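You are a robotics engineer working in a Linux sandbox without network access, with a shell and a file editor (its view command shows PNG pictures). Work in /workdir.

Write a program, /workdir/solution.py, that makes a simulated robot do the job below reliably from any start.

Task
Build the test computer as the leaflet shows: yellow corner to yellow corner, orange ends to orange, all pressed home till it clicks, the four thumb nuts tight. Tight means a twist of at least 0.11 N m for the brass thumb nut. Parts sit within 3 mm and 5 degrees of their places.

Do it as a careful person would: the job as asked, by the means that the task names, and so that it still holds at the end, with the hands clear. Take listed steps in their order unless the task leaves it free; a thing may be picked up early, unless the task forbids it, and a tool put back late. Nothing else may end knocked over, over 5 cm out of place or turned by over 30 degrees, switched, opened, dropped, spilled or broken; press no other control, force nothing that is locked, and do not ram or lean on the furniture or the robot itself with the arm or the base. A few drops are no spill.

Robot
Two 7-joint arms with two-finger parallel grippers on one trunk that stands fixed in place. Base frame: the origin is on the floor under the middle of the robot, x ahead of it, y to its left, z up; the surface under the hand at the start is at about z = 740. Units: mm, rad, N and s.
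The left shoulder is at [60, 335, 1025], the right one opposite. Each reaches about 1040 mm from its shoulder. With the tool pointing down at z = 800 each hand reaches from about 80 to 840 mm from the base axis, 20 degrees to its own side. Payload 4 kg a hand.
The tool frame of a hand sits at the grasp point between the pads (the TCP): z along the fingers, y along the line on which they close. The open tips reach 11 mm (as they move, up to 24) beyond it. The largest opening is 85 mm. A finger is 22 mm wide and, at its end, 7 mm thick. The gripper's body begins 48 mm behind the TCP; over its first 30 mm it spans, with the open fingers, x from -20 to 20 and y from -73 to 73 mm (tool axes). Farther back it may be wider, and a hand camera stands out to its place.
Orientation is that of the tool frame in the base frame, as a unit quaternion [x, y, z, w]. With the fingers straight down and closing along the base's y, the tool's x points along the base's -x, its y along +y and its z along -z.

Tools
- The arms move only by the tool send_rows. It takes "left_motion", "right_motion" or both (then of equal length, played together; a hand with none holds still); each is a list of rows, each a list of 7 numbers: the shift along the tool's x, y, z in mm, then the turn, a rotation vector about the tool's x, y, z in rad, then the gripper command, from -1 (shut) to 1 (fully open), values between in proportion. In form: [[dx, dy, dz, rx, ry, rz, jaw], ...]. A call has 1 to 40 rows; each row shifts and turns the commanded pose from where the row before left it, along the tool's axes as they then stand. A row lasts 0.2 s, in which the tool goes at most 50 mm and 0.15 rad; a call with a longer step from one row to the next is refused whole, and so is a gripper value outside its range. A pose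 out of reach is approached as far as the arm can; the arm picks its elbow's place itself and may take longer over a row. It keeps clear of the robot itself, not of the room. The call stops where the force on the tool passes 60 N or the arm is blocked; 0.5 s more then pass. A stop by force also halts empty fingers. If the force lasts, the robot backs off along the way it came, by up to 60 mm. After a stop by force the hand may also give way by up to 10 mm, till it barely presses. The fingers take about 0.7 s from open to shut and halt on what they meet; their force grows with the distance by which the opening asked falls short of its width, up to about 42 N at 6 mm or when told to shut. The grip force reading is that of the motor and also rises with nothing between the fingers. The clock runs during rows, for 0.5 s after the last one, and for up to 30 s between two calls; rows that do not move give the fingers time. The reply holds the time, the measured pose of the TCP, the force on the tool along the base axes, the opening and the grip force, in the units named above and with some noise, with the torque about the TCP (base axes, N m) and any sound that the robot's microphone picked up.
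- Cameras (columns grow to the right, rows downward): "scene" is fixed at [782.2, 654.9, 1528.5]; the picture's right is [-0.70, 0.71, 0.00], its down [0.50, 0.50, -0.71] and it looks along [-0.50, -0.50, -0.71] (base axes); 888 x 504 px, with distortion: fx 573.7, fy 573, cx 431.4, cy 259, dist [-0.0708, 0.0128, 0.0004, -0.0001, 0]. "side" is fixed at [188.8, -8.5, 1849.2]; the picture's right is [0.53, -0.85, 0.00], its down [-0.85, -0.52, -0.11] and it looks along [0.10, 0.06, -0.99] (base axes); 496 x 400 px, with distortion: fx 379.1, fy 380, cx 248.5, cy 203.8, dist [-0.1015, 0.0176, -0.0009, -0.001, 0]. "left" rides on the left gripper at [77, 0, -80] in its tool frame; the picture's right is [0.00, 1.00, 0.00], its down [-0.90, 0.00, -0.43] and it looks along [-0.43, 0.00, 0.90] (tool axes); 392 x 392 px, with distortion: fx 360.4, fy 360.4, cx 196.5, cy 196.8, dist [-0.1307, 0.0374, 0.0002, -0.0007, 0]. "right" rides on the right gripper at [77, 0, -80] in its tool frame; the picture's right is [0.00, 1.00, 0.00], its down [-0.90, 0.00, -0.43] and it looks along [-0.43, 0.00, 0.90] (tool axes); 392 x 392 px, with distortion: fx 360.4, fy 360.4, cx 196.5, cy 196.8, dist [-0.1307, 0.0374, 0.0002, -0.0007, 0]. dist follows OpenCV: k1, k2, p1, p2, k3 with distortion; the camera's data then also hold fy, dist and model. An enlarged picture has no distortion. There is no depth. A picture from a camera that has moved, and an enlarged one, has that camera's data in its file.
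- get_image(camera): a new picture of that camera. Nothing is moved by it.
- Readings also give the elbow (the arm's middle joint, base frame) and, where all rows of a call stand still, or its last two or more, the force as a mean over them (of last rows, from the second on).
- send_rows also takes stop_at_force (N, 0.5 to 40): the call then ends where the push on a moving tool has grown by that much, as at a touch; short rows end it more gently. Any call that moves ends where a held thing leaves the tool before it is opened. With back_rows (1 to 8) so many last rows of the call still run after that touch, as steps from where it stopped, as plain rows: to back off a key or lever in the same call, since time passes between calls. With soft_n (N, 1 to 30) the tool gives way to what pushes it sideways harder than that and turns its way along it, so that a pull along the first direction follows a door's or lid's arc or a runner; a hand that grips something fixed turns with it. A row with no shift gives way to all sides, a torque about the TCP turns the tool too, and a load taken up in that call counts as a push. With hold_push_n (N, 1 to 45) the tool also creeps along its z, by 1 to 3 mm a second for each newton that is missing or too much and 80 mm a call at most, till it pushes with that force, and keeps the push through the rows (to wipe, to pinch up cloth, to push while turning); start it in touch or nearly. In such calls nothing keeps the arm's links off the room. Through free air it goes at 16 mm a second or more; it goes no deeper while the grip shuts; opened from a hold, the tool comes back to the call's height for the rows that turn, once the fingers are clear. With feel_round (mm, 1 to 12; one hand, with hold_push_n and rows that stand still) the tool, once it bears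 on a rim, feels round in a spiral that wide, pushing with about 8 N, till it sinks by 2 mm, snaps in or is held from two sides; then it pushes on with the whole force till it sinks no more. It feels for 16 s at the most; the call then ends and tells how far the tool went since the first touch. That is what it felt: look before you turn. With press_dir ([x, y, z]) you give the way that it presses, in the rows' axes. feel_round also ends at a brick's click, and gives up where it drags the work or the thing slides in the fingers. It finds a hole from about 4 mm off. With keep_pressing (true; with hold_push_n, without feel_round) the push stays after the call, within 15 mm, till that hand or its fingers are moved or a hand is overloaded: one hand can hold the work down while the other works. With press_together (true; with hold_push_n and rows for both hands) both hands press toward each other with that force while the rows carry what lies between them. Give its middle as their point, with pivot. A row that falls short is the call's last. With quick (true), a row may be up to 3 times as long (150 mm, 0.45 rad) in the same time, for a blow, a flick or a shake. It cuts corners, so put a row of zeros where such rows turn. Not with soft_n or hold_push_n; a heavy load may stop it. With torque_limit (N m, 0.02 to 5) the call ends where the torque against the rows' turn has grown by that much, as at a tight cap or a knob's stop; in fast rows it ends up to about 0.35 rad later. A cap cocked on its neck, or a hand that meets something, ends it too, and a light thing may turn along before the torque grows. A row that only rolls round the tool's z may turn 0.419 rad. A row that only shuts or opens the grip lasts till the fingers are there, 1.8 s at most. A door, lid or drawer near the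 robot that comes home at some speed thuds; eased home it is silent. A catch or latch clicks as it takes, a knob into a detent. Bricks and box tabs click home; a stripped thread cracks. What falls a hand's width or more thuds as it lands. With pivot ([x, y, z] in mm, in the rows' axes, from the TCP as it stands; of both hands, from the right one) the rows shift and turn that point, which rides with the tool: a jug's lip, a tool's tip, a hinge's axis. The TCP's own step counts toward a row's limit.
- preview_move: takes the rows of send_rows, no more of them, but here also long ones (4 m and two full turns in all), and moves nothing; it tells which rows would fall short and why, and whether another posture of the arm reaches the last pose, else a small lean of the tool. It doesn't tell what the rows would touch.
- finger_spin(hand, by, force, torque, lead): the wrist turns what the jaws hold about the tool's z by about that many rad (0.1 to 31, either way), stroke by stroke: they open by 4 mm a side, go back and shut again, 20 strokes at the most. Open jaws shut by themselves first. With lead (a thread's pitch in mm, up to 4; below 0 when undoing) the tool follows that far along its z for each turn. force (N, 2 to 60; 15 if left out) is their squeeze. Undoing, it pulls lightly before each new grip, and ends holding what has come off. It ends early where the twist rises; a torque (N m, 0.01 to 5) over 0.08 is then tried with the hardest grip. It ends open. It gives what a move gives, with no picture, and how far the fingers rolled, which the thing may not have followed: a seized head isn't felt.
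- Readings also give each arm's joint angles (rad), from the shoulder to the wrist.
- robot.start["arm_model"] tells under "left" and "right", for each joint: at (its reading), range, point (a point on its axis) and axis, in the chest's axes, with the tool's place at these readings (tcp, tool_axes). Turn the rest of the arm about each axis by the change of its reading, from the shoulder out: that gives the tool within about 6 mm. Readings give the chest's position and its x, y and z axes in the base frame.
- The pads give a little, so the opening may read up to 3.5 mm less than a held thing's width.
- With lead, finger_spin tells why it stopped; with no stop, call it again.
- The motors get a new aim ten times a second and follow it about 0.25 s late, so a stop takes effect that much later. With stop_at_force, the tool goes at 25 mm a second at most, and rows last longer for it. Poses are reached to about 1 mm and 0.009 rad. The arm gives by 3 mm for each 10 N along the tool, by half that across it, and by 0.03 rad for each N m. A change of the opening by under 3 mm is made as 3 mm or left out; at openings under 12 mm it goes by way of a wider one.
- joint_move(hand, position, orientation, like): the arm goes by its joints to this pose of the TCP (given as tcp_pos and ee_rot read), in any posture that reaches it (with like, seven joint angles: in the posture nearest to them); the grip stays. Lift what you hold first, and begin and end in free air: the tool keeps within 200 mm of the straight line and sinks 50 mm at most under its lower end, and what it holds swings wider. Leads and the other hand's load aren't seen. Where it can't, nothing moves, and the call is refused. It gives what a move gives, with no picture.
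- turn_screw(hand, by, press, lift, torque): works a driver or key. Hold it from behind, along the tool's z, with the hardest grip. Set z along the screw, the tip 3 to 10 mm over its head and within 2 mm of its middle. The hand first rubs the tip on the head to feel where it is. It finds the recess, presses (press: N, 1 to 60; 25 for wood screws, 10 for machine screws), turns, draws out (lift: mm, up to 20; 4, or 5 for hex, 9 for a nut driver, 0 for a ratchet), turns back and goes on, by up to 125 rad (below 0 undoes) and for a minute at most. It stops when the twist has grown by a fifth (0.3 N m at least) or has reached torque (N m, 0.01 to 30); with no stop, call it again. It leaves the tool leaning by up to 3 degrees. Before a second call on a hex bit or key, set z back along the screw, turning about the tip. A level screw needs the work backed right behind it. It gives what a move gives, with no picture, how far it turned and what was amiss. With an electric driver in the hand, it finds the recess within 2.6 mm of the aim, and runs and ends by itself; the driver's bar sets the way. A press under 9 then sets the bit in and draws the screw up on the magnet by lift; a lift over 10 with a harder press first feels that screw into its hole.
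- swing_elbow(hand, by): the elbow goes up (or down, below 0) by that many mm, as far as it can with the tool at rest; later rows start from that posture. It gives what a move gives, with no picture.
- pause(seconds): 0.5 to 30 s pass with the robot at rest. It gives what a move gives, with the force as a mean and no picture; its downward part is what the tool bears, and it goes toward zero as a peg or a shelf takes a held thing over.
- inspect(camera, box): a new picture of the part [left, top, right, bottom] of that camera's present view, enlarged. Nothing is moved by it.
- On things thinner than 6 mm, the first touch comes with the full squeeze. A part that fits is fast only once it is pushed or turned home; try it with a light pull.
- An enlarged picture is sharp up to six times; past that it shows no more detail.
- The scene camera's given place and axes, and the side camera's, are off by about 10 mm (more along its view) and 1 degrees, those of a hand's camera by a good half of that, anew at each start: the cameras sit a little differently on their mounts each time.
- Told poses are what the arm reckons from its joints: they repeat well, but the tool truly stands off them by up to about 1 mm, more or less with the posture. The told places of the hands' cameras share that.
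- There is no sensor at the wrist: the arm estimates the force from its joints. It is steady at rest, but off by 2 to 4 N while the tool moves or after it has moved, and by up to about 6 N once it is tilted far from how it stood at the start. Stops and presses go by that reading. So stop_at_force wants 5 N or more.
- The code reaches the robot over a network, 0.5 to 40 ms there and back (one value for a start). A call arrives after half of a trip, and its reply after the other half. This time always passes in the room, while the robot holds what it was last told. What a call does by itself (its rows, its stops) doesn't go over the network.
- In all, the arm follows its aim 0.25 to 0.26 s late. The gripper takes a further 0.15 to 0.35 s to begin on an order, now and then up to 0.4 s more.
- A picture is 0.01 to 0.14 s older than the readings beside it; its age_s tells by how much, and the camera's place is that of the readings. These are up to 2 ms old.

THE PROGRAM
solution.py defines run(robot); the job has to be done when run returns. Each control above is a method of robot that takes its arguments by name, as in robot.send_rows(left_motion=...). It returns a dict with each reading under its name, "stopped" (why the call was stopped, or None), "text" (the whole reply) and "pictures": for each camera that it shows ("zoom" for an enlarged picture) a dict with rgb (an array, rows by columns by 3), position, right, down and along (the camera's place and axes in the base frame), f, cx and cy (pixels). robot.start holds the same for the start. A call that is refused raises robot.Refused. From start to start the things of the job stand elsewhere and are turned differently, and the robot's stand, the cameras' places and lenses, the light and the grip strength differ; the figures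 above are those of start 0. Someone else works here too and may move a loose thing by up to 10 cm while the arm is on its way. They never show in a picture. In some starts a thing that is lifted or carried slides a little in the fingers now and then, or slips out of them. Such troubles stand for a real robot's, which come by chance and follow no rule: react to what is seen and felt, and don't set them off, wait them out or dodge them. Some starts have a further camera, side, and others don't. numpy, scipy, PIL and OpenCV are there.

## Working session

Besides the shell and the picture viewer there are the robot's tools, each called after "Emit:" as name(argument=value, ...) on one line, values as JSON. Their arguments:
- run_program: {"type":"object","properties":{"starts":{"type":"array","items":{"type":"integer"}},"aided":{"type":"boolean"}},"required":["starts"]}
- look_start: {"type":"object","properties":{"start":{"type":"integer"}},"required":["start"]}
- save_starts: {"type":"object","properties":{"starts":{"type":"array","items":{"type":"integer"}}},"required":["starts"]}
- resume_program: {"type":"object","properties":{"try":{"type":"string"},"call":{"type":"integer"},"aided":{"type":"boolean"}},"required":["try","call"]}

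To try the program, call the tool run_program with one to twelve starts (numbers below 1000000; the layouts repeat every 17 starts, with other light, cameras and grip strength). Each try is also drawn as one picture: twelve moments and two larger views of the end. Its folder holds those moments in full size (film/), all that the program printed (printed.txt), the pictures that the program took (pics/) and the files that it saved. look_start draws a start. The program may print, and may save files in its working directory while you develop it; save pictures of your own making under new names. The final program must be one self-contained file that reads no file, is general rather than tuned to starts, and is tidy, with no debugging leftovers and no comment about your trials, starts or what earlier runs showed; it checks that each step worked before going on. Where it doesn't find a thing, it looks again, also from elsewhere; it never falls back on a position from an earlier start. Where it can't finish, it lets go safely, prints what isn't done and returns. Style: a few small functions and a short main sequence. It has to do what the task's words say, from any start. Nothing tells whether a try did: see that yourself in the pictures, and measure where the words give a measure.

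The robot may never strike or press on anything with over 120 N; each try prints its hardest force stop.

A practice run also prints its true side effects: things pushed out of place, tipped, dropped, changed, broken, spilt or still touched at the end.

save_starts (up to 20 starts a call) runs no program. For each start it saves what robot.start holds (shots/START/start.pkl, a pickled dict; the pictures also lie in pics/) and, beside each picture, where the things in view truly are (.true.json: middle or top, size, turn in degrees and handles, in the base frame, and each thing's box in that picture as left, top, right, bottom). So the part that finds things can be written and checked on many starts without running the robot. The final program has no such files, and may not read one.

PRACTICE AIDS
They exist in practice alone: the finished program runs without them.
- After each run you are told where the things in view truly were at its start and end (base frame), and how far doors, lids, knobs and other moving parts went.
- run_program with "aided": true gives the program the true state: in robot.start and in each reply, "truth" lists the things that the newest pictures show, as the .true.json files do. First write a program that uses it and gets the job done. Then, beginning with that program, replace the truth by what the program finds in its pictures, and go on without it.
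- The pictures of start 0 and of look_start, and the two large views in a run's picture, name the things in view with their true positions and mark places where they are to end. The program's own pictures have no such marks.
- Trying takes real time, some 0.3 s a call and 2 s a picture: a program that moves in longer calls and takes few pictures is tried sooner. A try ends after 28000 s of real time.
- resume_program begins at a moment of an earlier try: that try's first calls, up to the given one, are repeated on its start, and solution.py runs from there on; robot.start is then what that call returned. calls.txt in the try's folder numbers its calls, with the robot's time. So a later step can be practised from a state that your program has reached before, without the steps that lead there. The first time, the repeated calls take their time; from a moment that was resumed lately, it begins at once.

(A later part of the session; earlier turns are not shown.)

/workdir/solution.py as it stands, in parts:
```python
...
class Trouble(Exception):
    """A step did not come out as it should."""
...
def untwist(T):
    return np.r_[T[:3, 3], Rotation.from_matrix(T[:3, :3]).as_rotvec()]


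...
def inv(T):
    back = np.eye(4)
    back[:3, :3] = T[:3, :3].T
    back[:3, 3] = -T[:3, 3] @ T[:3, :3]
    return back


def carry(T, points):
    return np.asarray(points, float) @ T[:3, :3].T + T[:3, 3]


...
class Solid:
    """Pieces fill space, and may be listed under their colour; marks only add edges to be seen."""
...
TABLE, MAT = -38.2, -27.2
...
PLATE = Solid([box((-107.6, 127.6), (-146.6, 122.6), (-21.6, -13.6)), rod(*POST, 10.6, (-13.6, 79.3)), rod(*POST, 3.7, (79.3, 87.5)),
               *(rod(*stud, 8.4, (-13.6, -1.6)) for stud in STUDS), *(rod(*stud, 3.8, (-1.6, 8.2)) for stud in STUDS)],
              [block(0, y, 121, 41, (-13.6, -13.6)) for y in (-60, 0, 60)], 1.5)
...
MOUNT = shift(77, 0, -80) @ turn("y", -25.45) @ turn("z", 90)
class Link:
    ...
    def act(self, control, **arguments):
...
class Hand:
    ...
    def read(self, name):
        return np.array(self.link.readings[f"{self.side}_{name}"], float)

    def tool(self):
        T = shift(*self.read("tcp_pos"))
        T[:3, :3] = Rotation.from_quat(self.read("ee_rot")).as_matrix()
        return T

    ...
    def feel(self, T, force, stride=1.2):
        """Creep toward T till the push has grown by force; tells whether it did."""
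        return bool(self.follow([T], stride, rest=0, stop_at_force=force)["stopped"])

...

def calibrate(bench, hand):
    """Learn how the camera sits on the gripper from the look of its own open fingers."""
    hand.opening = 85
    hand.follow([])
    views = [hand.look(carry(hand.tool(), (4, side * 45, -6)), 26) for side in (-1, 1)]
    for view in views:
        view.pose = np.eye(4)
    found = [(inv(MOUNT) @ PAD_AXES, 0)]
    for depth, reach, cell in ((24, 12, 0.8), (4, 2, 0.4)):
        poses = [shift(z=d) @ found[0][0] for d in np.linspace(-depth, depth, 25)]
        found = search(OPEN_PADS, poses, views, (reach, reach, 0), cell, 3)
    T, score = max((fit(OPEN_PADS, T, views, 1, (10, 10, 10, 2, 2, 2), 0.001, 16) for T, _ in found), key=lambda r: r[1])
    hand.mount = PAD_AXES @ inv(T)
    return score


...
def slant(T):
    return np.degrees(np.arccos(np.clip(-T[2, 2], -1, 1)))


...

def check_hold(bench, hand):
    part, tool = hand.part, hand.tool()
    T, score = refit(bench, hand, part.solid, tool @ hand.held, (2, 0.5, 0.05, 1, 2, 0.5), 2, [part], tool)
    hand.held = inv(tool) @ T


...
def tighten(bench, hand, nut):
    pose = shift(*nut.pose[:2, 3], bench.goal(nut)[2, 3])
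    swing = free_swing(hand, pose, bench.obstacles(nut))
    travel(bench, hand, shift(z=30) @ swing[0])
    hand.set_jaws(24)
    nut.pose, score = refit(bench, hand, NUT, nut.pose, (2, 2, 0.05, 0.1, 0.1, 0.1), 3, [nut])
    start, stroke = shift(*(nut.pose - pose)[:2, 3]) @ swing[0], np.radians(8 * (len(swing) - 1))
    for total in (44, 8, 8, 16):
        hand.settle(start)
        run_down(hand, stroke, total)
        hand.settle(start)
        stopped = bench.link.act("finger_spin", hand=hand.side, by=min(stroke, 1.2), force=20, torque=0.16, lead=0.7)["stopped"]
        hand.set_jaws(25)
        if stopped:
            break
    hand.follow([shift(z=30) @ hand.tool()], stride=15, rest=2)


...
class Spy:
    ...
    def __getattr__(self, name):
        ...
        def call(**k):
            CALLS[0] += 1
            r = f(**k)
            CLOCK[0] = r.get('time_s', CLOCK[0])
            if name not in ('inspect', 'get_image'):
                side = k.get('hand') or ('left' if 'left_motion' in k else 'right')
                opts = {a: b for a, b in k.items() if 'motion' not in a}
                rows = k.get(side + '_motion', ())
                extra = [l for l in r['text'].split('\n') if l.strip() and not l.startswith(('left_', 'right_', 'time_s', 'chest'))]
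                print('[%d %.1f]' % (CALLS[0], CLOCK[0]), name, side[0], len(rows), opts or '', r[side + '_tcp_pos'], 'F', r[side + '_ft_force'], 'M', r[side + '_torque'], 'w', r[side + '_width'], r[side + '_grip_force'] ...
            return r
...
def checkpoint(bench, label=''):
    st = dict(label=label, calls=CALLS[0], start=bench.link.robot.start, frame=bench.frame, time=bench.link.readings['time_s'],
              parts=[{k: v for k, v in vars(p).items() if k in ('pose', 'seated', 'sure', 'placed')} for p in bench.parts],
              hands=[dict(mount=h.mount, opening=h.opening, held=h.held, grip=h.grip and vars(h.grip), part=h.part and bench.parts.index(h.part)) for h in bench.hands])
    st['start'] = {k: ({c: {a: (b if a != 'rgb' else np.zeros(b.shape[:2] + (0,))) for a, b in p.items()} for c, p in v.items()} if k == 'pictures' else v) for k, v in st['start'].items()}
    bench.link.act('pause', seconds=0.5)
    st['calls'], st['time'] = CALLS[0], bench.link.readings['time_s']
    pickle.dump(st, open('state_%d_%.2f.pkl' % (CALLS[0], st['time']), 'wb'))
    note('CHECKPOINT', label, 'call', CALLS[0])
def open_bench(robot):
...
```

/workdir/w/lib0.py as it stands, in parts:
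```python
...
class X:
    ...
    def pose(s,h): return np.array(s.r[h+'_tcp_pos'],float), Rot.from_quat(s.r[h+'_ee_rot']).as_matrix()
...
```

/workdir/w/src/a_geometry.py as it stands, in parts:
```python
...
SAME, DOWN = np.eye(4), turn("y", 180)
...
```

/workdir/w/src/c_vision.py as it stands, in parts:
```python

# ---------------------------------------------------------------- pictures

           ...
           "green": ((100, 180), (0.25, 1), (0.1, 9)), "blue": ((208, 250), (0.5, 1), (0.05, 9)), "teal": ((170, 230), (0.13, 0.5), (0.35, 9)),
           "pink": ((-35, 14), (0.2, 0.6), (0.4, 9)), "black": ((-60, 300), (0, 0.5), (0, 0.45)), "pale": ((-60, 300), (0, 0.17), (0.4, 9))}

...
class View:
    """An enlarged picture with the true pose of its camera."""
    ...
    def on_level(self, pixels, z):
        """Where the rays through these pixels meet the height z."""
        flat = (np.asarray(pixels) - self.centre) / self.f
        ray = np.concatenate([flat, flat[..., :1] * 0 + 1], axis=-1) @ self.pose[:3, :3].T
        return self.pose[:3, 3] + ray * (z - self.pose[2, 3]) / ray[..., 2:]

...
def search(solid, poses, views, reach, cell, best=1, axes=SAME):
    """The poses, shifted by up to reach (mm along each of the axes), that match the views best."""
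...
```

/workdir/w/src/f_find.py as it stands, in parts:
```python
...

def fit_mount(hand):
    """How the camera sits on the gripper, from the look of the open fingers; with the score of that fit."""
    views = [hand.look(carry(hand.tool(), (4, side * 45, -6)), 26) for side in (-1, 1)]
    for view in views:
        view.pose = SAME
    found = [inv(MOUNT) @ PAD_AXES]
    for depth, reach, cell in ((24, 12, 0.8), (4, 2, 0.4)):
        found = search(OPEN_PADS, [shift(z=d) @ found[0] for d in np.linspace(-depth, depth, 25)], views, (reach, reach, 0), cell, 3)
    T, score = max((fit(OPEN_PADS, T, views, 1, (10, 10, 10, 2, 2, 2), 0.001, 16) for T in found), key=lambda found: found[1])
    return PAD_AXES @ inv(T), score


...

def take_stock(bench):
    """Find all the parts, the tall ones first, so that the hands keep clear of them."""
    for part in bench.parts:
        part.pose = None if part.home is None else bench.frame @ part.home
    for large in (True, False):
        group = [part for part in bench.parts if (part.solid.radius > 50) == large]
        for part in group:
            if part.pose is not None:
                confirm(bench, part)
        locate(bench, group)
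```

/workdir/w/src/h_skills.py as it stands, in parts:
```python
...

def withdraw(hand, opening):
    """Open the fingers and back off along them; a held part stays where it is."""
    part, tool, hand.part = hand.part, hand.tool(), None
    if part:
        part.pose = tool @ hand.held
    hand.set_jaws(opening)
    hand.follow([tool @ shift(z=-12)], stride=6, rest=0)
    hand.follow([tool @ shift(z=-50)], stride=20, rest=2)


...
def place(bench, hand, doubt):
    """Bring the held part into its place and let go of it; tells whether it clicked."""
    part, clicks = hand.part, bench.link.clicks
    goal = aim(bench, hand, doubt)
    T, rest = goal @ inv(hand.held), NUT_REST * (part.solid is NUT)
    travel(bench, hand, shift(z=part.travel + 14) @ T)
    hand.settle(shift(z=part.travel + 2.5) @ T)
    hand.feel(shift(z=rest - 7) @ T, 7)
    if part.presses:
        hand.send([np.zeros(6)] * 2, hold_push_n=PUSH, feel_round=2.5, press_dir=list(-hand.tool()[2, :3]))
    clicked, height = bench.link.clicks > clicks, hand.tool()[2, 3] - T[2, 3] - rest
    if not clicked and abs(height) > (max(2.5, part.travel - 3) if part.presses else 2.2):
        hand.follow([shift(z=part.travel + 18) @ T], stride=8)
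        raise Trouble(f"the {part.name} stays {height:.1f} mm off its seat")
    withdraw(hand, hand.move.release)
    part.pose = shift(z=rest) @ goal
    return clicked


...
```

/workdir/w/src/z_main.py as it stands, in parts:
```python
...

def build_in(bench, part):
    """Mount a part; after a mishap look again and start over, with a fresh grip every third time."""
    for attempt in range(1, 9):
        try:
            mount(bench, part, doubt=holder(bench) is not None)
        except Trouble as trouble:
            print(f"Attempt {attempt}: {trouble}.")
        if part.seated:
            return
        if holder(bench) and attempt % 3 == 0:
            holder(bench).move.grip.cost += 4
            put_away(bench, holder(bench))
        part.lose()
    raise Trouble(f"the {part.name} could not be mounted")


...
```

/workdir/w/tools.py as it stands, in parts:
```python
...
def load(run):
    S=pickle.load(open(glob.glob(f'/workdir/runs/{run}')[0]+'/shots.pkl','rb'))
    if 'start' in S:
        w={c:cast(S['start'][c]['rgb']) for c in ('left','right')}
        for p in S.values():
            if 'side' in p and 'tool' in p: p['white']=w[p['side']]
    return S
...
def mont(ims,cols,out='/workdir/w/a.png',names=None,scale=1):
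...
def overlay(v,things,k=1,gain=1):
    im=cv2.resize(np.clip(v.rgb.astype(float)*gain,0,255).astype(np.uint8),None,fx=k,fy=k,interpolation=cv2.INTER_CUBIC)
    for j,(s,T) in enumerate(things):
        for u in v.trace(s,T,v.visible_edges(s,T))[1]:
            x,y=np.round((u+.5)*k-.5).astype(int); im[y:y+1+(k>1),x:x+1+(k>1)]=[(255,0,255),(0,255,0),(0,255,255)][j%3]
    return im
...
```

```bash
cd /workdir; cat w/tools.py w/off.py w/t12.py w/t17.py w/tr.py; ls w
```

```text
import glob,pickle,sys,os,re,time
import numpy as np
for _f in sorted(glob.glob('/workdir/w/src/[a-y]_*.py')): exec(compile(open(_f).read(),_f,'exec'))
from PIL import Image,ImageDraw
from scipy.optimize import least_squares
np.set_printoptions(precision=2,suppress=True,linewidth=200)
def load(run):
    S=pickle.load(open(glob.glob(f'/workdir/runs/{run}')[0]+'/shots.pkl','rb'))
    if 'start' in S:
        w={c:cast(S['start'][c]['rgb']) for c in ('left','right')}
        for p in S.values():
            if 'side' in p and 'tool' in p: p['white']=w[p['side']]
    return S
def mkview(p,mount=None,screens=()):
    v=View(p,p['tool']@(p['mount'] if mount is None else mount),p.get('white',np.ones(3)),screens); v.tool=p['tool']; return v
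def mont(ims,cols,out='/workdir/w/a.png',names=None,scale=1):
    w=max(i.shape[1] for i in ims);h=max(i.shape[0] for i in ims)
    W=Image.new('RGB',(w*cols,h*((len(ims)+cols-1)//cols)))
    for k,i in enumerate(ims):
        im=Image.fromarray(np.ascontiguousarray(i))
        if names: ImageDraw.Draw(im).text((3,3),names[k],fill=(255,0,255))
        W.paste(im,((k%cols)*w,(k//cols)*h))
    if scale!=1: W=W.resize((int(W.width*scale),int(W.height*scale)),Image.LANCZOS)
    W.save(out)
def overlay(v,things,k=1,gain=1):
    im=cv2.resize(np.clip(v.rgb.astype(float)*gain,0,255).astype(np.uint8),None,fx=k,fy=k,interpolation=cv2.INTER_CUBIC)
    for j,(s,T) in enumerate(things):
        for u in v.trace(s,T,v.visible_edges(s,T))[1]:
            x,y=np.round((u+.5)*k-.5).astype(int); im[y:y+1+(k>1),x:x+1+(k>1)]=[(255,0,255),(0,255,0),(0,255,255)][j%3]
    return im
def ortho(views,T,ar,br,res,tick=10,gain=1):
    "plane z=0 of frame T; image columns = frame x (ar), rows = frame y (br)"
    a=np.arange(*ar,res);b=np.arange(*br,res);A,B=np.meshgrid(a,b);P=carry(T,np.stack([A,B,A*0],-1))
    im=np.zeros(A.shape+(3,),np.uint8);best=np.full(A.shape,-1e9)
    for v in views:
        u=v.project(P);q=np.where(v.inside(u,1),-np.abs(u-v.size/2).max(-1),-2e9);m=q>best
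        im[m]=sample(np.clip(v.rgb*float(gain),0,255).astype(np.uint8),u)[m];best=np.maximum(best,q)
    im=Image.fromarray(im);d=ImageDraw.Draw(im)
    xs=np.arange(np.ceil(ar[0]/tick)*tick,ar[1],tick);ys=np.arange(np.ceil(br[0]/tick)*tick,br[1],tick)
    for x in xs:
        d.text(((x-ar[0])/res-6,1),'%g'%x,fill=(255,255,0))
        for y in ys: d.rectangle([(x-ar[0])/res,(y-br[0])/res]*2,fill=(255,0,255)); d.point([((x-ar[0])/res+i,(y-br[0])/res+j) for i,j in((1,0),(-1,0),(0,1),(0,-1))],fill=(255,0,255))
    for y in ys: d.text((1,(y-br[0])/res-5),'%g'%y,fill=(255,255,0))
    return np.array(im)
def refine(solid,groups,fixed=(),reaches=(1.5,1,.7,.5,.4,.3,.25,.2,.2),sig=1.0,freeT=True,sigT=(3,.02),flat=True):
    """groups: list of [T, views]; refine piece params (lo/hi faces) and per-group poses. returns solid, sd"""
    P=solid.drawn.copy();n=len(P);npc=len(solid.pieces);P0=P.copy()
    # params per piece: centre(3), half(3)
    for reach in reaches:
        s=Solid(P[:npc],P[npc:],solid.spacing)
        N=6*n+6*len(groups);H=np.zeros((N,N));g=np.zeros(N)
        for gi,(T,views) in enumerate(groups):
            for v in views:
                rows=v.visible_edges(s,T)
                if len(rows)<3: continue
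                pts,px,nr=v.trace(s,T,rows);pc=s.drawn[rows[:,0].astype(int)]
                rows=rows.copy();rows[:,1:4]=(carry(inv(T),pts)-pc[:,:3])/np.maximum(pc[:,3:6],1e-6)
                ray=carry(inv(v.pose),pts);sc=v.f/ray[:,2].mean();win=max(reach*sc,1.5)
                miss,d=v.nearest_edges(px,nr,win)
                pull=np.c_[nr,-(nr*ray[:,:2]).sum(1)/ray[:,2]]*v.f/ray[:,2:]@v.pose[:3,:3].T@T[:3,:3]
                J=np.zeros((len(pts),N));k=rows[:,0].astype(int);ar=np.arange(len(pts))
                for a in range(3):
                    J[ar,6*k+a]=pull[:,a]
                    J[ar,6*k+3+np.where((P[k,6]>0)&(a==1),0,a)]+=pull[:,a]*rows[:,1+a]
                J[:,6*n+6*gi:6*n+6*gi+6]=np.c_[pull,np.cross(carry(inv(T),pts),pull)]
                w=d**2/(1+(2*miss/win)**2)**2/win**2
                H+=J.T@(J*w[:,None]);g+=J.T@(w*miss)
        pr=np.full((n,6),sig**-2.)
        for k in fixed:
            if isinstance(k,tuple): pr[k[0],list(k[1:])]=1e8
            else: pr[k]=1e8
        pr[:,3:][P0[:,3:6]==0]=1e8;pr[P0[:,6]>0,4]=1e8
        pt=np.tile(np.repeat(np.array(sigT)**-2.,3),len(groups))*(1 if freeT else 1e9)
        H+=np.diag(np.r_[pr.ravel(),pt]);dP=(P-P0)[:,:6];dP[P0[:,6]>0,4]=0;g[:6*n]-=(pr*dP).ravel()
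        x=np.linalg.solve(H,g)
        P[:,:6]+=x[:6*n].reshape(n,6);P[:,3:6]=np.where(P0[:,3:6]==0,0,np.abs(P[:,3:6]));r=P[:,6]>0;P[r,4]=P[r,3]
        for gi,G in enumerate(groups): G[0]=G[0]@twist(x[6*n+6*gi:][:6])
    sd=np.sqrt(np.diag(np.linalg.inv(H)))[:6*n].reshape(n,6)
    return Solid(P[:npc],P[npc:],solid.spacing),sd
def show(s,sd=None,names=None):
    for k,p in enumerate(s.drawn):
        print('%2d %-8s %s c(%.2f, %.2f) size(%.2f, %.2f) z(%.2f, %.2f)'%(k,names[k] if names else '','rod' if p[6] else 'box',p[0],p[1],2*p[3],2*p[4],p[2]-p[5],p[2]+p[5]),'' if sd is None else 'sd %.2f'%sd[k,:5].max())
def stations(S,prefix,mount=None):
    ks=[k for k in S if re.match(prefix,k)];st=sorted({k.rsplit('_',1)[0] for k in ks})
    return {s:[mkview(S[k],mount) for k in ks if k.rsplit('_',1)[0]==s] for s in st}
DEG=np.array([1,1,1,57.2958,57.2958,57.2958])
def survey(run,side='right'):
    S=load(run);M=pickle.load(open('/workdir/w/mm.pkl','rb'))[run,side,85]
    return S,M
def sv(run,name,side='right'):
    S,M=survey(run,side);return {k:mkview(p,M) for k,p in S.items() if k.split('_')[0]==name}
exec(open('/workdir/w/tools.py').read())
class Fake:
    class Refused(Exception): pass
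    def __init__(self,s): self.start=pickle.load(open(f'/workdir/shots/{s}/start.pkl','rb'))
def offset(s): return np.array({0:(0,0),3:(0,0),11:(0,0),4:(0,-150),5:(0,-150),6:(0,-150),15:(0,-150),16:(0,-200),9:(150,-350),12:(150,-450)}.get(s%17,(0,-100))+(0,))
def demo(s):
    b=Bench(Fake(s)); b.frame=shift(*(np.array((398.2,117.1,778.2))+offset(s)))
    for p in b.parts:
        if p.home is not None: p.pose=b.frame@p.home
    b.board.pose=b.frame@shift(59.8,267.9,-11.6)
    return b
def setq(b,h,q,w=85):
    T=h.arm.forward(np.array(q))[0]; r=dict(b.link.readings); r[h.side+'_joint angles']=list(q); r[h.side+'_tcp_pos']=T[:3,3]; r[h.side+'_ee_rot']=Rotation.from_matrix(T[:3,:3]).as_quat(); r[h.side+'_width']=w; b.link.readings=r
exec(open('/workdir/w/off.py').read())
sys.path.insert(0,'/workdir/w')
from tr import truth
IDX=dict(nut=1,sink=6,wireless=7,beeper=9,cooler=13,fan=14,card=15)
pat=sys.argv[1]; starts=eval(sys.argv[2]) if len(sys.argv)>2 else (0,1,2,3,4,5,7,8,9,12,15,16)
ims=[];nm=[];out={}
for s in starts:
    S=load(f'022_start{s}'); b=demo(s)
    for p in b.parts[13:]: p.pose=None
    b.parts[6].pose=None
    for name in sorted({k[:-2] for k in S if re.match(pat,k)}):
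        part=b.parts[IDX[name.rstrip('0123456789')]]
        ps=[S[k] for k in (name+'_0',name+'_1',name+'_2') if k in S]
        views=[]
        for p in ps:
            v=mkview(p); eye=v.pose[:3,3]; near=[]
            for solid,T in b.things()+[(fingers(85,85),p['tool'])]:
                st,en=carry(inv(T),[eye,p['P']]); ln=np.linspace(st,en,12)[:,None]
                away=np.linalg.norm(np.maximum(np.abs(ln-solid.pieces[:,:3])-solid.pieces[:,3:6],0),axis=2)
                close=(away<np.linspace(10,part.solid.radius*1.5+10,12)[:,None]).any(0)
                if close.any() and solid not in (FLOORING,FURNITURE,HOLDERS,PLATE): near.append((Solid(solid.pieces[close]),T))
            v.screens=near; views.append(v)
        # cue point: blob nearest the aim point in the steepest view
        cue=next(iter(part.solid.painted)); P=ps[0]['P']; c=[]
        for v in views:
            n,lab,stt,cen=cv2.connectedComponentsWithStats(v.mask(cue).astype(np.uint8))
            for i in range(1,n):
                Q=v.on_level(cen[i],b.frame[2,3]+MAT+part.solid.radius/3); area=stt[i,4]*(np.linalg.norm(Q-v.pose[:3,3])/v.f)**2
                if area>20 and np.linalg.norm((Q-P)[:2])<part.solid.radius+6 and v.shows(Q[None])[0]: c.append((area,Q))
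        Q=max(c,key=lambda x:x[0])[1] if c else P
        t0=time.time(); T,sc=recognise(part,views,Q); col=colouring(part.solid,T,views)
        mid=carry(T,part.solid.middle); tt=min(truth(s),key=lambda t:np.linalg.norm(mid-t['centre']))
        print(s,name,len(views),'sc %.2f col %.2f t %.1f'%(sc,col,time.time()-t0),'err',np.round(mid-tt['centre'],1),'tilt %.0f/%d'%(np.degrees(np.arccos(T[2,2])),tt['tilt']),tt['name'][:12],flush=True)
        out[s,name]=T
        ims+=[overlay(v,[(part.solid,T)],1,1.2) for v in (views+views)[:3]]; nm+=[f"{s} {name}"]*3
pickle.dump(out,open('/workdir/w/rec_%s.pkl'%re.sub(r'\W','',pat),'wb'))
mont(ims,6,names=nm,scale=float(os.environ.get("SC",0.7)))
# offline: find_kit plate stage, confirm scores, clues
exec(open('/workdir/w/off.py').read())
sys.path.insert(0,'/workdir/w')
from tr import truth
mode=sys.argv[1]; starts=eval(sys.argv[2]) if len(sys.argv)>2 else (0,2,3,4,5,8,12,15,16)
def screened(b,p,P,r,*without):
    v=mkview(p); eye=v.pose[:3,3]; near=[]
    for solid,T in b.things(*without)+[(fingers(85,85),p['tool'])]:
        st,en=carry(inv(T),[eye,P]); ln=np.linspace(st,en,12)[:,None]
        away=np.linalg.norm(np.maximum(np.abs(ln-solid.pieces[:,:3])-solid.pieces[:,3:6],0),axis=2)
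        close=(away<np.linspace(10,r*1.4+10,12)[:,None]).any(0)
        if close.any() and solid not in (FLOORING,FURNITURE,*without): near.append((Solid(solid.pieces[close]),T))
    v.screens=near; return v
ims=[]
for s in starts:
    S=load(f'022_start{s}'); b=demo(s)
    if mode=='plate':
        views=[mkview(S[k],screens=[(fingers(85,85),S[k]['tool'])]) for k in S if k.startswith('plate')]; T=shift(-50,60,8)@b.frame@turn('z',4); t0=time.time()
        for solid, span, cell in ((KIT, 4, 6), (PLATE, 1, 2.5)):
            poses = [T @ shift(4 * cell * x, 4 * cell * y, 2 * cell * z) @ turn("z", cell * k / 3)
                     for x in range(-span, span + 1) for y in range(-span, span + 1) for z in (-1, 0, 1) for k in range(-2, 3)]
            T = search(solid, poses, views, (2 * cell, 2 * cell, 0), cell)[0]; print(untwist(inv(b.frame)@T)[[0,1,2,5]]*DEG[[0,1,2,5]],end=' ')
        T,sc=fit(PLATE, T, views, 4, (20, 20, 20, 0.001, 0.001, 5), 0.5, 20)
        print(s,len(views),untwist(inv(b.frame)@T)*DEG,'%.2f %.1f'%(sc,time.time()-t0))
    if mode=='home':
        out=[]
        for k,p in enumerate(b.parts):
            if f'home_{k}' not in S: continue
            solid=p.solid; views=[screened(b,S[f'home_{k}'],carry(p.pose,solid.middle),solid.radius,p)]
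            T = search(solid, [p.pose @ turn("z", d) for d in (-3, 0, 3)], views, (5, 5, 0), solid.radius / 50 + 0.3)[0]
            T, score = fit(solid, T, views, 1.5, (5, 5, 0.2, 3, 3, 5), 0.6)
            out.append('%s %.2f*%.2f'%(p.name[:5],score,colouring(solid,T,views)))
        print(s,' | '.join(out))
    if mode=='clues':
        rec={}
        for f in glob.glob('/workdir/w/rec_*.pkl'): rec.update(pickle.load(open(f,'rb')))
        gone=[1,2,3,16,7,9]+[6]*(s not in (1,8,13,14))
        for k,n in ((13,'cooler'),(14,'fan'),(15,'card')):
            if (s,n) in rec and (s,k) in ((0,14),(2,13),(15,13),(4,15)): b.parts[k].pose=rec[s,n]
        for k in gone: b.parts[k].pose=None
        seen=[]
        for k in S:
            if not k.startswith('station'): continue
            v=mkview(S[k]); cl=[c for c in clues(b,v,[(fingers(85,85),S[k]['tool'])],b.parts[1:4]+[b.parts[i] for i in gone]) if suspects(b.parts,c,0.35)]
            im=np.clip(v.rgb*1.2,0,255).astype(np.uint8); bad=False
            for c in cl:
                t=min(truth(s),key=lambda t:np.linalg.norm((c.spot-t['centre'])[:2])); d=np.linalg.norm((c.spot-t['centre'])[:2])
                ok=d<24 and {'gold':('brass','wirel'),'black':('beepe',),'blue':('chips',)}[c.colour].count(t['name'][:5])
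                cv2.circle(im,tuple(v.project(c.spot).astype(int)),16,(0,255,0) if ok else (255,0,255),2); bad|=not ok
                x,y=v.project(c.spot).astype(int); hsv=cv2.cvtColor(v.smooth,cv2.COLOR_RGB2HSV); pt=hsv[max(y-6,0):y+7,max(x-6,0):x+7][v.mask(c.colour)[max(y-6,0):y+7,max(x-6,0):x+7]]; ex='(s%.2f v%.2f)'%(np.median(pt[:,1]),np.median(pt[:,2])/np.percentile(hsv[...,2],70)) if c.colour=='black' and len(pt) else ''
                seen.append((t['name'][:5]+str(int(t['centre'][1])) if ok else '?'+c.colour)+':%d'%c.area+ex)
            if bad: ims.append(im)
        print(s,' '.join(sorted(seen)))
if ims: mont(ims[:24],6,scale=0.65)
import json,glob,sys
def truth(s):
    th={}
    for c in ['scene','side','left','right']:
        try: d=json.load(open(f'/workdir/shots/{s}/pics/000_{c}.true.json'))
        except: continue
        for t in d['things']:
            th[(t['name'],tuple(t['centre']))]=t
    return [th[k] for k in sorted(th)]
__pycache__
a.png
b.png
board.pkl
board2.pkl
build.sh
dev.py
e1.py
e2.py
e3.py
e4.py
e5.py
e6.py
e7.py
e8.py
e9.py
lg.sh
lib0.py
mm.pkl
mont.py
mountL0.npy
mount_008_start0_L.npy
mount_008_start11_L.npy
off.py
rec_coolerfancard.pkl
rec_sink.pkl
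rec_sinknut.pkl
rec_sinkwirelessbeeper.pkl
rec_wirelessbeeper.pkl
rw.sh
sc0.png
sc1.png
sc2.png
sc3.png
sh.py
src
src_v1
src_v2
t1.py
t10.py
t11.py
t12.py
t13.py
t14.py
t15.py
t16.py
t17.py
t2.py
t3.py
t4.py
t5.py
t6.py
t7.py
t8.py
t9.py
tools.py
tr.py
x0.py
```

```bash
cd /workdir; df -h . | tail -1; du -sh runs; ls runs/022_start0 runs/022_start0/pics | head -30; head -20 runs/022_start0/calls.txt; cat runs/022_start0/pics/$(ls runs/022_start0/pics | grep json | sed -n 8p); nproc; free -m
```

```text
/dev/vda        252G  2.8G   79G   4% /
1.2G	runs
runs/022_start0:
calls.txt
film
film.png
log.txt
pics
printed.txt
raw.txt
shots.pkl
solution.py

runs/022_start0/pics:
000_left.json
000_left.png
000_right.json
000_right.png
000_scene.json
000_scene.png
000_side.json
000_side.png
001_zoom.json
001_zoom.png
003_zoom.json
003_zoom.png
004_zoom.json
004_zoom.png
006_zoom.json
006_zoom.png
007_zoom.json
007_zoom.png
1 0.1 s inspect
2 1.3 s send_rows
3 1.3 s inspect
4 1.3 s inspect
5 2.5 s send_rows
6 2.6 s inspect
7 2.6 s inspect
8 4.4 s swing_elbow
9 7.1 s send_rows
10 7.9 s swing_elbow
11 9.7 s send_rows
12 10.4 s send_rows
13 10.4 s inspect
14 11.3 s swing_elbow
15 14.8 s send_rows
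16 15.5 s send_rows
17 15.5 s inspect
18 18.7 s send_rows
19 19.4 s send_rows
20 19.4 s inspect
{"position": [359.0, -147.1, 1149.9], "right": [0.0, 1.0, 0.0001], "down": [0.9032, -0.0001, 0.4291], "along": [0.4291, 0.0, -0.9032], "f": 686.2, "cx": 402.3, "cy": -8.1, "age_s": 0.093}2
               total        used        free      shared  buff/cache   available
Mem:            3984         347        3345          13         515        3637
Swap:              0           0           0
```

```bash
cd /workdir; sed -i 's/"black": ((-60, 300), (0, 0.5), (0, 0.45))/"black": ((-60, 300), (0, 0.15), (0, 0.45))/' w/src/c_vision.py
cat > w/build.sh <<'EOF'
#!/bin/bash
# build.sh [flags as python] -> solution.py = src + dev (+ flags);  build.sh final -> src only
cd /workdir
if [ "$1" = final ]; then cat w/src/*.py > solution.py; else { cat w/src/*.py w/dev.py; for a in "$@"; do if [ -f "$a" ]; then cat "$a"; else echo "$a"; fi; done; } > solution.py; fi
python3 -m py_compile solution.py
EOF
cat > w/dev.py <<'EOF'


import pickle, time, os, sys, glob, traceback, resource
SKIP_TIGHT, STOP_AT, ONLY, CHECKPOINTS = False, 99, None, True
LOG, RAW, META = open('log.txt', 'w'), open('raw.txt', 'w'), open('meta.pkl', 'wb')
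DEG = np.array([1, 1, 1, 57.2958, 57.2958, 57.2958])
CALLS, CLOCK, STATE = [0], [0.0], {}
def note(*a):
    with np.printoptions(precision=1, suppress=True, linewidth=220):
        print('[%d %.0f c%.0f]' % (CALLS[0], CLOCK[0], time.process_time()), *[round(float(x), 2) if isinstance(x, (float, np.floating)) else x for x in a], file=LOG, flush=True)
def dv(T): return untwist(T) * DEG
def record(**k): pickle.dump(k, META); META.flush()
START = int(os.getcwd().split('start')[-1].split('_')[0]) if 'start' in os.getcwd() else 0
class Spy:
    def __init__(self, robot, start=None):
        self._r, self.start, self.Refused = robot, start or robot.start, robot.Refused
    def __getattr__(self, name):
        f = getattr(self._r, name)
        def call(**k):
            CALLS[0] += 1
            r = f(**k)
            CLOCK[0] = r.get('time_s', CLOCK[0])
            if name not in ('inspect', 'get_image'):
                side = k.get('hand') or ('left' if 'left_motion' in k else 'right')
                opts = {a: b for a, b in k.items() if 'motion' not in a}
                rows = k.get(side + '_motion', ())
                extra = [l for l in r['text'].split('\n') if l.strip() and not l.startswith(('left_', 'right_', 'time_s', 'chest'))]
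                print('[%d %.1f]' % (CALLS[0], CLOCK[0]), name, side[0], len(rows), opts or '', r[side + '_tcp_pos'], 'F', r[side + '_ft_force'], 'M', r[side + '_torque'], 'w', r[side + '_width'], r[side + '_grip_force'], 'q', r[side + '_joint angles'], *extra, file=RAW, flush=True)
                if r.get('heard'): note('    heard', r['heard'])
                if r['stopped'] and 'stop_at_force' not in k and 'feel_round' not in k and name != 'finger_spin': note('    STOPPED', name, r['stopped'])
                if 'feel_round' in k: note('    feel_round', r[side + '_tcp_pos'], r[side + '_ft_force'], *[e[:400] for e in extra])
            return r
        return call
def checkpoint(bench, label=''):
    if not CHECKPOINTS: return
    st = dict(label=label, start=bench.link.robot.start, frame=bench.frame, active=bench.active and bench.active.side,
              parts=[{k: v for k, v in vars(p).items() if k in ('pose', 'seated', 'last')} for p in bench.parts],
              hands=[dict(mount=h.mount, opening=h.opening, white=h.white) for h in bench.hands])
    st['start'] = {k: ({c: {a: (b if a != 'rgb' else np.broadcast_to(np.uint8([[[100, 100, 100]]]), b.shape[:2] + (3,))[:, :, :]) for a, b in p.items()} for c, p in v.items() if c != 'x'} if k == 'pictures' else v) for k, v in st['start'].items()}
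    bench.link.act('pause', seconds=0.5)
    st['calls'], st['time'] = CALLS[0], bench.link.readings['time_s']
    import gzip; pickle.dump(st, gzip.open('state_%d_%.2f.pkl' % (CALLS[0], st['time']), 'wb'))
    note('CHECKPOINT', label, 'call', CALLS[0], 'MB', resource.getrusage(0).ru_maxrss // 1000)
_Bench = Bench
def Bench(robot):
    import gzip
    t = robot.start['time_s']
    STATE['resumed'] = t >= 1
    if t < 1:
        STATE['bench'] = _Bench(Spy(robot)); return STATE['bench']
    found = sorted(glob.glob('/workdir/runs/*_start%d/state_*.pkl' % START) + glob.glob('/workdir/runs/*_start%d_*/state_*.pkl' % START), key=lambda f: (round(abs(float(f.split('_')[-1][:-4]) - t), 1), -os.path.getmtime(f)))
    st = pickle.load(gzip.open(found[0], 'rb'))
    note('resumed', found[0], t)
    bench = STATE['bench'] = _Bench(Spy(robot, st['start']))
    bench.link.readings, bench.frame, CALLS[0] = robot.start, st['frame'], st['calls']
    for p, d in zip(bench.parts, st['parts']): vars(p).update(d)
    for h, d in zip(bench.hands, st['hands']): vars(h).update(d)
    bench.active = next((h for h in bench.hands if h.side == st['active']), None)
    return bench
def sname(solid): return next((k for k, v in globals().items() if v is solid and k.isupper()), '?')
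def kit(T):
    f = STATE['bench'].frame
    return T if f is None else inv(f) @ T
def brief(T): return '%s tilt %.0f' % (np.round(kit(T)[:3, 3], 1), np.degrees(np.arccos(np.clip(T[2, 2], -1, 1))))
def wrap(name, owner=None):
    def deco(g):
        f = getattr(owner, name) if owner else globals()[name]
        h = lambda *a, **k: g(f, *a, **k)
        setattr(owner, name, h) if owner else globals().__setitem__(name, h)
    return deco
def caller(n=3):
    return sys._getframe(n).f_code.co_name
@wrap('look', Hand)
def _(f, hand, point, radius, screens=()):
    v = f(hand, point, radius, screens); v.call = CALLS[0]; STATE['view'] = v
    record(view=v.call, pose=v.pose, tool=v.tool, white=hand.white, side=hand.side, screens=[(s.pieces, T) for s, T in screens], point=point, radius=radius, width=float(hand.read('width')))
    return v
def draw(label, solid, T, views, score=0, **more):
    record(label='%d_%s' % (CALLS[0], label), solid=sname(solid), T=T, views=[getattr(v, 'call', None) for v in views], score=score, **more)
@wrap('__init__', Trouble)
def _(f, self, *a):
    f(self, *a); note('  TROUBLE', caller(), *a)
@wrap('refit')
def _(f, bench, hand, solid, T, loose, reach=1.5, without=(), axes=SAME, focus=None):
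    P, sc = f(bench, hand, solid, T, loose, reach, without, axes, focus)
    m = carry(P, solid.middle) - carry(T, solid.middle)
    note('  refit', caller(), sname(solid), 'moved', m @ axes[:3, :3], dv(P @ inv(T))[3:] @ axes[:3, :3], 'score', sc)
    draw(caller() + '_' + sname(solid), solid, P, [STATE['view']], sc, T0=T)
    return P, sc
@wrap('survey')
def _(f, *a, **k):
    STATE['views'] = v = f(*a, **k)
    if len(v) < a[3]: note('  survey', caller(), 'got', len(v), 'of', a[3])
    return v
@wrap('fit_mount')
def _(f, hand):
    M, sc = f(hand); note('mount', hand.side, dv(inv(MOUNT) @ M), sc); return M, sc
@wrap('calibrate')
def _(f, hand):
    if not STATE['resumed']: f(hand)
@wrap('find_kit')
def _(f, bench):
    if not STATE['resumed']:
        f(bench); note('kit', dv(bench.frame)); draw('kit', PLATE, bench.frame, STATE['views'])
@wrap('take_stock')
def _(f, bench):
    if not STATE['resumed']:
        f(bench); note('STOCK', [p.name for p in bench.parts if p.pose is None])
        record(stock=[p.pose for p in bench.parts], frame=bench.frame)
@wrap('fit')
def _(f, solid, T, views, *a, **k):
    r = f(solid, T, views, *a, **k); STATE.setdefault('fits', []).append(r); STATE['fits'] = STATE['fits'][-5:]; STATE['fitviews'] = views; return r
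@wrap('confirm')
def _(f, bench, part):
    T = part.pose; STATE['fits'] = []; f(bench, part)
    P, sc = max(STATE['fits'], key=lambda r: r[1], default=(T, 0))
    note('confirm', part.name, 'LOST' if part.pose is None else dv(inv(T) @ part.pose), sc)
    draw('confirm_' + sname(part.solid), part.solid, P if part.pose is None else part.pose, STATE['views'], sc, T0=T)
@wrap('recognise')
def _(f, part, views, clue):
    T, sc = f(part, views, clue)
    note('  recognise', part.name, clue.colour, '%.0f' % clue.area, np.round(carry(inv(STATE['bench'].frame), clue.spot)[:2]), len(views), 'views', sc, brief(T), 'mid', carry(T, part.solid.middle))
    draw('recognise_' + sname(part.solid), part.solid, T, views, sc, clue=tuple(clue))
    return T, sc
def smove(m): return '%s cost %.1f w %.0f open %.0f/%.0f slant at goal %.0f' % (m.hand.side, m.cost, m.grip.width, m.opening, m.release, slant(m.goal @ m.grip.pose))
@wrap('plan', Planner)
def _(f, self):
    moves, ready = f(self)
    note('  plan', self.part.name, brief(self.part.pose), 'ready' if ready else 'DETOUR', 'slant %.0f' % slant(self.part.pose @ moves[0].grip.pose), *map(smove, moves))
    return moves, ready
@wrap('feel', Hand)
def _(f, hand, T, force, stride=1.2):
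    r = f(hand, T, force, stride)
    if r or caller() not in ('grasp', 'take'): note('    feel', caller(), force, r, 'short by', (hand.tool() - T)[:3, 3], 'F', hand.read('ft_force'))
    return r
@wrap('check_hold')
def _(f, bench, hand, doubt):
    was = hand.held; STATE['fits'] = []
    try: f(bench, hand, doubt)
    finally:
        if len(STATE['fits']) > 1:
            P, sc = max(STATE['fits'][-5:], key=lambda r: r[1]); m = hand.part.solid.middle if hand.part else np.zeros(3)
            note('  side check', len(STATE['fitviews']), 'views', sc, carry(hand.held, m) - carry(was, m), dv(hand.held @ inv(was))[3:])
            if hand.part: draw('side_' + sname(hand.part.solid), hand.part.solid, P, STATE['fitviews'], sc)
@wrap('grasp')
def _(f, bench, part, move):
    f(bench, part, move); note('  grasped', part.name, 'width', float(move.hand.read('width')), 'of', move.grip.width)
@wrap('place')
def _(f, bench, hand, doubt):
    r = f(bench, hand, doubt); note('  placed, clicked', r); return r
@wrap('withdraw')
def _(f, hand, opening):
    if hand.part: note('  release', hand.part.name, brief(hand.tool() @ hand.held), 'F', hand.read('ft_force'), 'w', float(hand.read('width')))
    f(hand, opening)
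@wrap('tighten')
def _(f, bench, nut):
    if not SKIP_TIGHT: f(bench, nut); note('  tight')
@wrap('build_in')
def _(f, bench, part):
    k = bench.parts.index(part)
    if part.seated or (ONLY and k not in ONLY): return
    checkpoint(bench, 'before %d %s' % (k, part.name))
    if k >= STOP_AT: raise Trouble('dev stop')
    f(bench, part)
@wrap('run')
def _(f, robot):
    try: f(robot)
    except Exception: note(traceback.format_exc()); print('CRASH', traceback.format_exc()[-300:])
    note('END MB', resource.getrusage(0).ru_maxrss // 1000)
EOF
cat >> w/tools.py <<'EOF'
import json
def rundir(pat=None):
    return sorted(glob.glob('/workdir/runs/'+(pat or '*')))[-1]
def meta(d):
    out=[];f=open(d+'/meta.pkl','rb')
    while True:
        try: out.append(pickle.load(f))
        except Exception: break
    return {m['view']:m for m in out if 'view' in m},[m for m in out if 'view' not in m]
def getview(d,V,call):
    m=V[call];base=sorted(V)[0]
    fs=sorted(glob.glob(d+'/pics/*_zoom.json'),key=lambda f:int(os.path.basename(f).split('_')[0]))
    f=d+'/pics/%03d_zoom.json'%call
    p=json.load(open(f));p['rgb']=np.array(Image.open(f[:-4]+'png').convert('RGB'))
    v=View(p,m['pose'],m['white'],[(Solid(s),T) for s,T in m['screens']]);v.tool=m['tool'];v.call=call;return v
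EOF
cat > w/sh.py <<'EOF'
exec(open('/workdir/w/tools.py').read())
# sh.py regex cols [runglob]: montage of the drawn fits (env SC scale, PLAIN, GAIN)
ims=[];ks=[]
for d in (sorted(glob.glob('/workdir/runs/'+sys.argv[3])) if len(sys.argv)>3 else [rundir()]):
    V,D=meta(d);tag=d.split('start')[-1]
    if sys.argv[1][0]=='@':
        for c in eval(sys.argv[1][1:]):
            if c in V: ims.append(overlay(getview(d,V,c),[],1,float(os.environ.get('GAIN',1.2))));ks.append('%s %d'%(tag,c))
        continue
    for m in D:
        if 'label' in m and re.search(sys.argv[1],m['label']):
            for c in m['views']:
                ims.append(overlay(getview(d,V,c),[] if os.environ.get('PLAIN') else [(globals()[m['solid']],m['T'])],1,float(os.environ.get('GAIN',1.2))));ks.append('%s %s %.2f'%(tag,m['label'],m['score']))
mont(ims,int(sys.argv[2]),names=ks,scale=float(os.environ.get('SC',1)));print(len(ks))
EOF
python3 - <<'EOF'
import re
s=open('/workdir/w/t12.py').read()
s=s.replace("""Q=v.on_level(cen[i],b.frame[2,3]+MAT+part.solid.radius/3);""","""Q=v.on_level(cen[i],b.frame[2,3]+MAT+part.solid.radius/3); F=v.on_level(cen[i],b.frame[2,3]+MAT-4); e=v.pose[:3,3];""")
s=s.replace("c.append((area,Q))","c.append((area,Clue(area,cue,F,(e-F)/(e-F)[2])))")
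s=s.replace("Q=max(c,key=lambda x:x[0])[1] if c else P","Q=max(c,key=lambda x:x[0])[1] if c else Clue(0,cue,P,np.array([0,0,1.]))")
open('/workdir/w/t12.py','w').write(s)
EOF
mkdir -p w/recold; cp w/rec_*.pkl w/recold/
(python3 w/t12.py 'wireless|beeper' > /tmp/o1.txt 2>&1 &  python3 w/t12.py 'cooler|fan|card|sink' > /tmp/o2.txt 2>&1; wait); cat /tmp/o1.txt /tmp/o2.txt
```

```text
0 beeper 3 sc 0.45 col 0.86 t 2.7 err [-1.  -0.5 -1. ] tilt 90/90 beeper modul
0 wireless 3 sc 0.60 col 1.00 t 2.7 err [ 0.1 -1.7 -0.3] tilt 90/90 wireless mod
1 beeper 3 sc 0.14 col 0.79 t 2.6 err [-3.8  3.5  0.8] tilt 157/124 beeper modul
1 wireless 3 sc 0.19 col 0.82 t 2.7 err [2.5 7.8 7.1] tilt 85/90 wireless mod
2 beeper 3 sc 0.59 col 1.07 t 2.6 err [-0.  -0.2 -0.6] tilt 90/90 beeper modul
2 wireless 3 sc 0.73 col 1.11 t 2.7 err [0.3 0.1 0.4] tilt 90/90 wireless mod
3 beeper 3 sc 0.36 col 0.69 t 2.8 err [-0.2 -0.2 -0.2] tilt 90/90 beeper modul
3 wireless 3 sc 0.67 col 1.09 t 3.0 err [-1.1  0.8 -0.3] tilt 89/90 wireless mod
4 beeper 3 sc 0.45 col 0.78 t 2.6 err [-48.1  39.2 -10. ] tilt 90/0 processor
4 wireless 3 sc 0.71 col 1.07 t 2.8 err [-0.4  0.3  0.3] tilt 89/90 wireless mod
5 beeper 3 sc 0.54 col 1.05 t 2.7 err [ 0.9  0.1 -0.8] tilt 89/90 beeper modul
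5 wireless 3 sc 0.62 col 1.04 t 3.0 err [-1.3  0.4  0.1] tilt 90/90 wireless mod
7 beeper 2 sc 0.61 col 1.05 t 1.9 err [-0.1  0.3 -0.5] tilt 180/180 beeper modul
7 wireless 3 sc 0.62 col 1.07 t 2.6 err [ 0.6  0.9 -0.4] tilt 70/70 wireless mod
8 beeper 2 sc 0.50 col 0.83 t 1.7 err [0.3 0.1 0.3] tilt 90/90 beeper modul
8 wireless 3 sc 0.66 col 1.08 t 2.6 err [-0.   0.4  0.4] tilt 107/107 wireless mod
9 beeper 3 sc 0.35 col 0.72 t 2.6 err [-0.8  0.4 -1.4] tilt 90/90 beeper modul
9 wireless 3 sc 0.70 col 1.10 t 2.9 err [-0.4  0.7 -0.1] tilt 113/112 wireless mod
12 beeper 3 sc 0.53 col 1.05 t 2.6 err [ 0.5  0.3 -1.1] tilt 180/180 beeper modul
12 wireless 3 sc 0.63 col 1.09 t 2.6 err [ 0.4  0.7 -0.5] tilt 111/112 wireless mod
15 beeper 3 sc 0.43 col 0.86 t 2.5 err [-0.4  0.2 -0.9] tilt 89/90 beeper modul
15 wireless 3 sc 0.71 col 1.12 t 2.7 err [-0.4 -0.6  0.1] tilt 79/79 wireless mod
16 beeper 3 sc 0.39 col 0.75 t 2.5 err [-0.1 -0.1 -0.8] tilt 90/90 beeper modul
16 wireless 2 sc 0.41 col 0.81 t 1.8 err [ 6.3  0.2 -1.4] tilt 89/90 wireless mod
0 fan 3 sc 0.64 col 1.06 t 3.1 err [-0.8 -1.2 -1.8] tilt 0/0 cooler fan
0 sink 3 sc 0.75 col 1.12 t 4.3 err [-1.5 -0.5  0.7] tilt 15/15 chipset heat
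1 card 3 sc 0.41 col 0.87 t 4.9 err [ 85.2 -79.8 -33.9] tilt 97/36 tower cooler
1 cooler 3 sc 0.14 col 0.82 t 5.8 err [-9.  -5.1 -3.8] tilt 73/36 tower cooler
1 sink 3 sc 0.31 col 1.07 t 4.3 err [3.5 0.8 5.2] tilt 45/0 chipset heat
2 cooler 3 sc 0.38 col 0.76 t 6.1 err [-0.4 -0.1  0.6] tilt 90/90 tower cooler
2 sink 3 sc 0.71 col 1.08 t 4.3 err [0.6 0.5 0.7] tilt 16/16 chipset heat
3 card 3 sc 0.42 col 0.77 t 5.5 err [101.3  -3.   -2.2] tilt 1/0 cooler fan
3 cooler 3 sc 0.16 col 0.72 t 6.2 err [  2.6 -35.6  16.5] tilt 123/0 tower cooler
3 fan 3 sc 0.54 col 1.06 t 3.1 err [-0.6  1.3 -0.3] tilt 1/0 cooler fan
3 sink 3 sc 0.77 col 1.13 t 4.1 err [-0.3  0.3  0.4] tilt 32/32 chipset heat
4 card 3 sc 0.37 col 1.02 t 4.5 err [-0.1  0.4  0.5] tilt 85/83 small video 
4 sink 3 sc 0.77 col 1.14 t 3.8 err [-0.3  0.2 -0. ] tilt 21/21 chipset heat
5 sink 3 sc 0.75 col 1.15 t 3.8 err [-0.3  0.2  1. ] tilt 32/32 chipset heat
7 sink 3 sc 0.39 col 0.97 t 4.1 err [ 8.2 -2.8 10.8] tilt 4/0 chipset heat
8 sink 3 sc 0.77 col 1.13 t 4.0 err [0.2 0.5 1. ] tilt 0/0 chipset heat
9 sink 3 sc 0.71 col 1.02 t 4.0 err [-0.3  1.  -0.8] tilt 24/24 chipset heat
12 sink 3 sc 0.35 col 1.05 t 4.0 err [-0.  -0.9  2.1] tilt 51/25 chipset heat
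15 cooler 3 sc 0.42 col 0.79 t 5.8 err [-0.4 -0.  -0. ] tilt 90/90 tower cooler
15 sink 3 sc 0.76 col 1.10 t 4.2 err [-0.7  0.5  0.5] tilt 39/39 chipset heat
16 sink 2 sc 0.61 col 1.07 t 2.9 err [ 0.2  0.7 -0.9] tilt 31/31 chipset heat
```

```bash
cd /workdir; sed -i 's/"black": ((-60, 300), (0, 0.15), (0, 0.45))/"black": ((-60, 300), (0, 0.22), (0, 0.45))/' w/src/c_vision.py; SC=0.65 python3 w/t12.py 'wireless|beeper|sink' '(12,16,3)'; python3 w/t17.py clues | sed -E 's/(brass|wirel|chips)[^ ]* ?//g' | cut -c1-400; SC=0.65 python3 w/t12.py 'wireless|beeper|sink' '(12,16)' >/dev/null
```

```text
12 beeper 3 sc 0.53 col 1.06 t 2.8 err [ 0.5  0.3 -1.1] tilt 180/180 beeper modul
12 sink 3 sc 0.35 col 1.05 t 4.0 err [-0.  -0.9  2.1] tilt 51/25 chipset heat
12 wireless 3 sc 0.63 col 1.09 t 2.9 err [ 0.4  0.7 -0.5] tilt 111/112 wireless mod
16 beeper 3 sc 0.48 col 0.94 t 2.9 err [-0.1 -0.1 -0.8] tilt 90/90 beeper modul
16 sink 2 sc 0.61 col 1.07 t 2.9 err [ 0.2  0.7 -0.9] tilt 31/31 chipset heat
16 wireless 2 sc 0.41 col 0.81 t 1.9 err [ 6.3  0.2 -1.4] tilt 89/90 wireless mod
3 beeper 3 sc 0.44 col 0.84 t 3.0 err [-0.2 -0.2 -0.2] tilt 90/90 beeper modul
3 sink 3 sc 0.77 col 1.13 t 4.4 err [-0.3  0.3  0.4] tilt 32/32 chipset heat
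3 wireless 3 sc 0.67 col 1.09 t 3.0 err [-1.1  0.8 -0.3] tilt 89/90 wireless mod
0 ?black:102(s0.15 v0.25) ?black:121(s0.21 v0.37) ?black:140(s0.21 v0.22) ?black:163(s0.15 v0.35) beepe-299:177(s0.04 v0.29) 
2 
3 beepe-179:138(s0.08 v0.36) beepe-179:143(s0.07 v0.28) 
4 ?black:102(s0.10 v0.36) ?black:119(s0.21 v0.34) ?black:655(s0.21 v0.36) 
5 ?black:103(s0.18 v0.40) ?black:152(s0.21 v0.23) ?black:257(s0.20 v0.37) ?black:410(s0.21 v0.33) ?black:702(s0.21 v0.37) beepe-118:176(s0.02 v0.25) beepe-118:211(s0.01 v0.32) 
8 ?black:103(s0.04 v0.41) beepe-333:192(s0.06 v0.34) 
12 ?black:188(s0.18 v0.37) ?black:587(s0.21 v0.33) beepe-769:116(s0.06 v0.25) 
15 ?black:118(s0.17 v0.34) ?black:724(s0.20 v0.35) beepe-489:228(s0.02 v0.34) 
16 ?black:149(s0.19 v0.30) ?black:325(s0.03 v0.40) beepe-487:173(s0.06 v0.27) 
```

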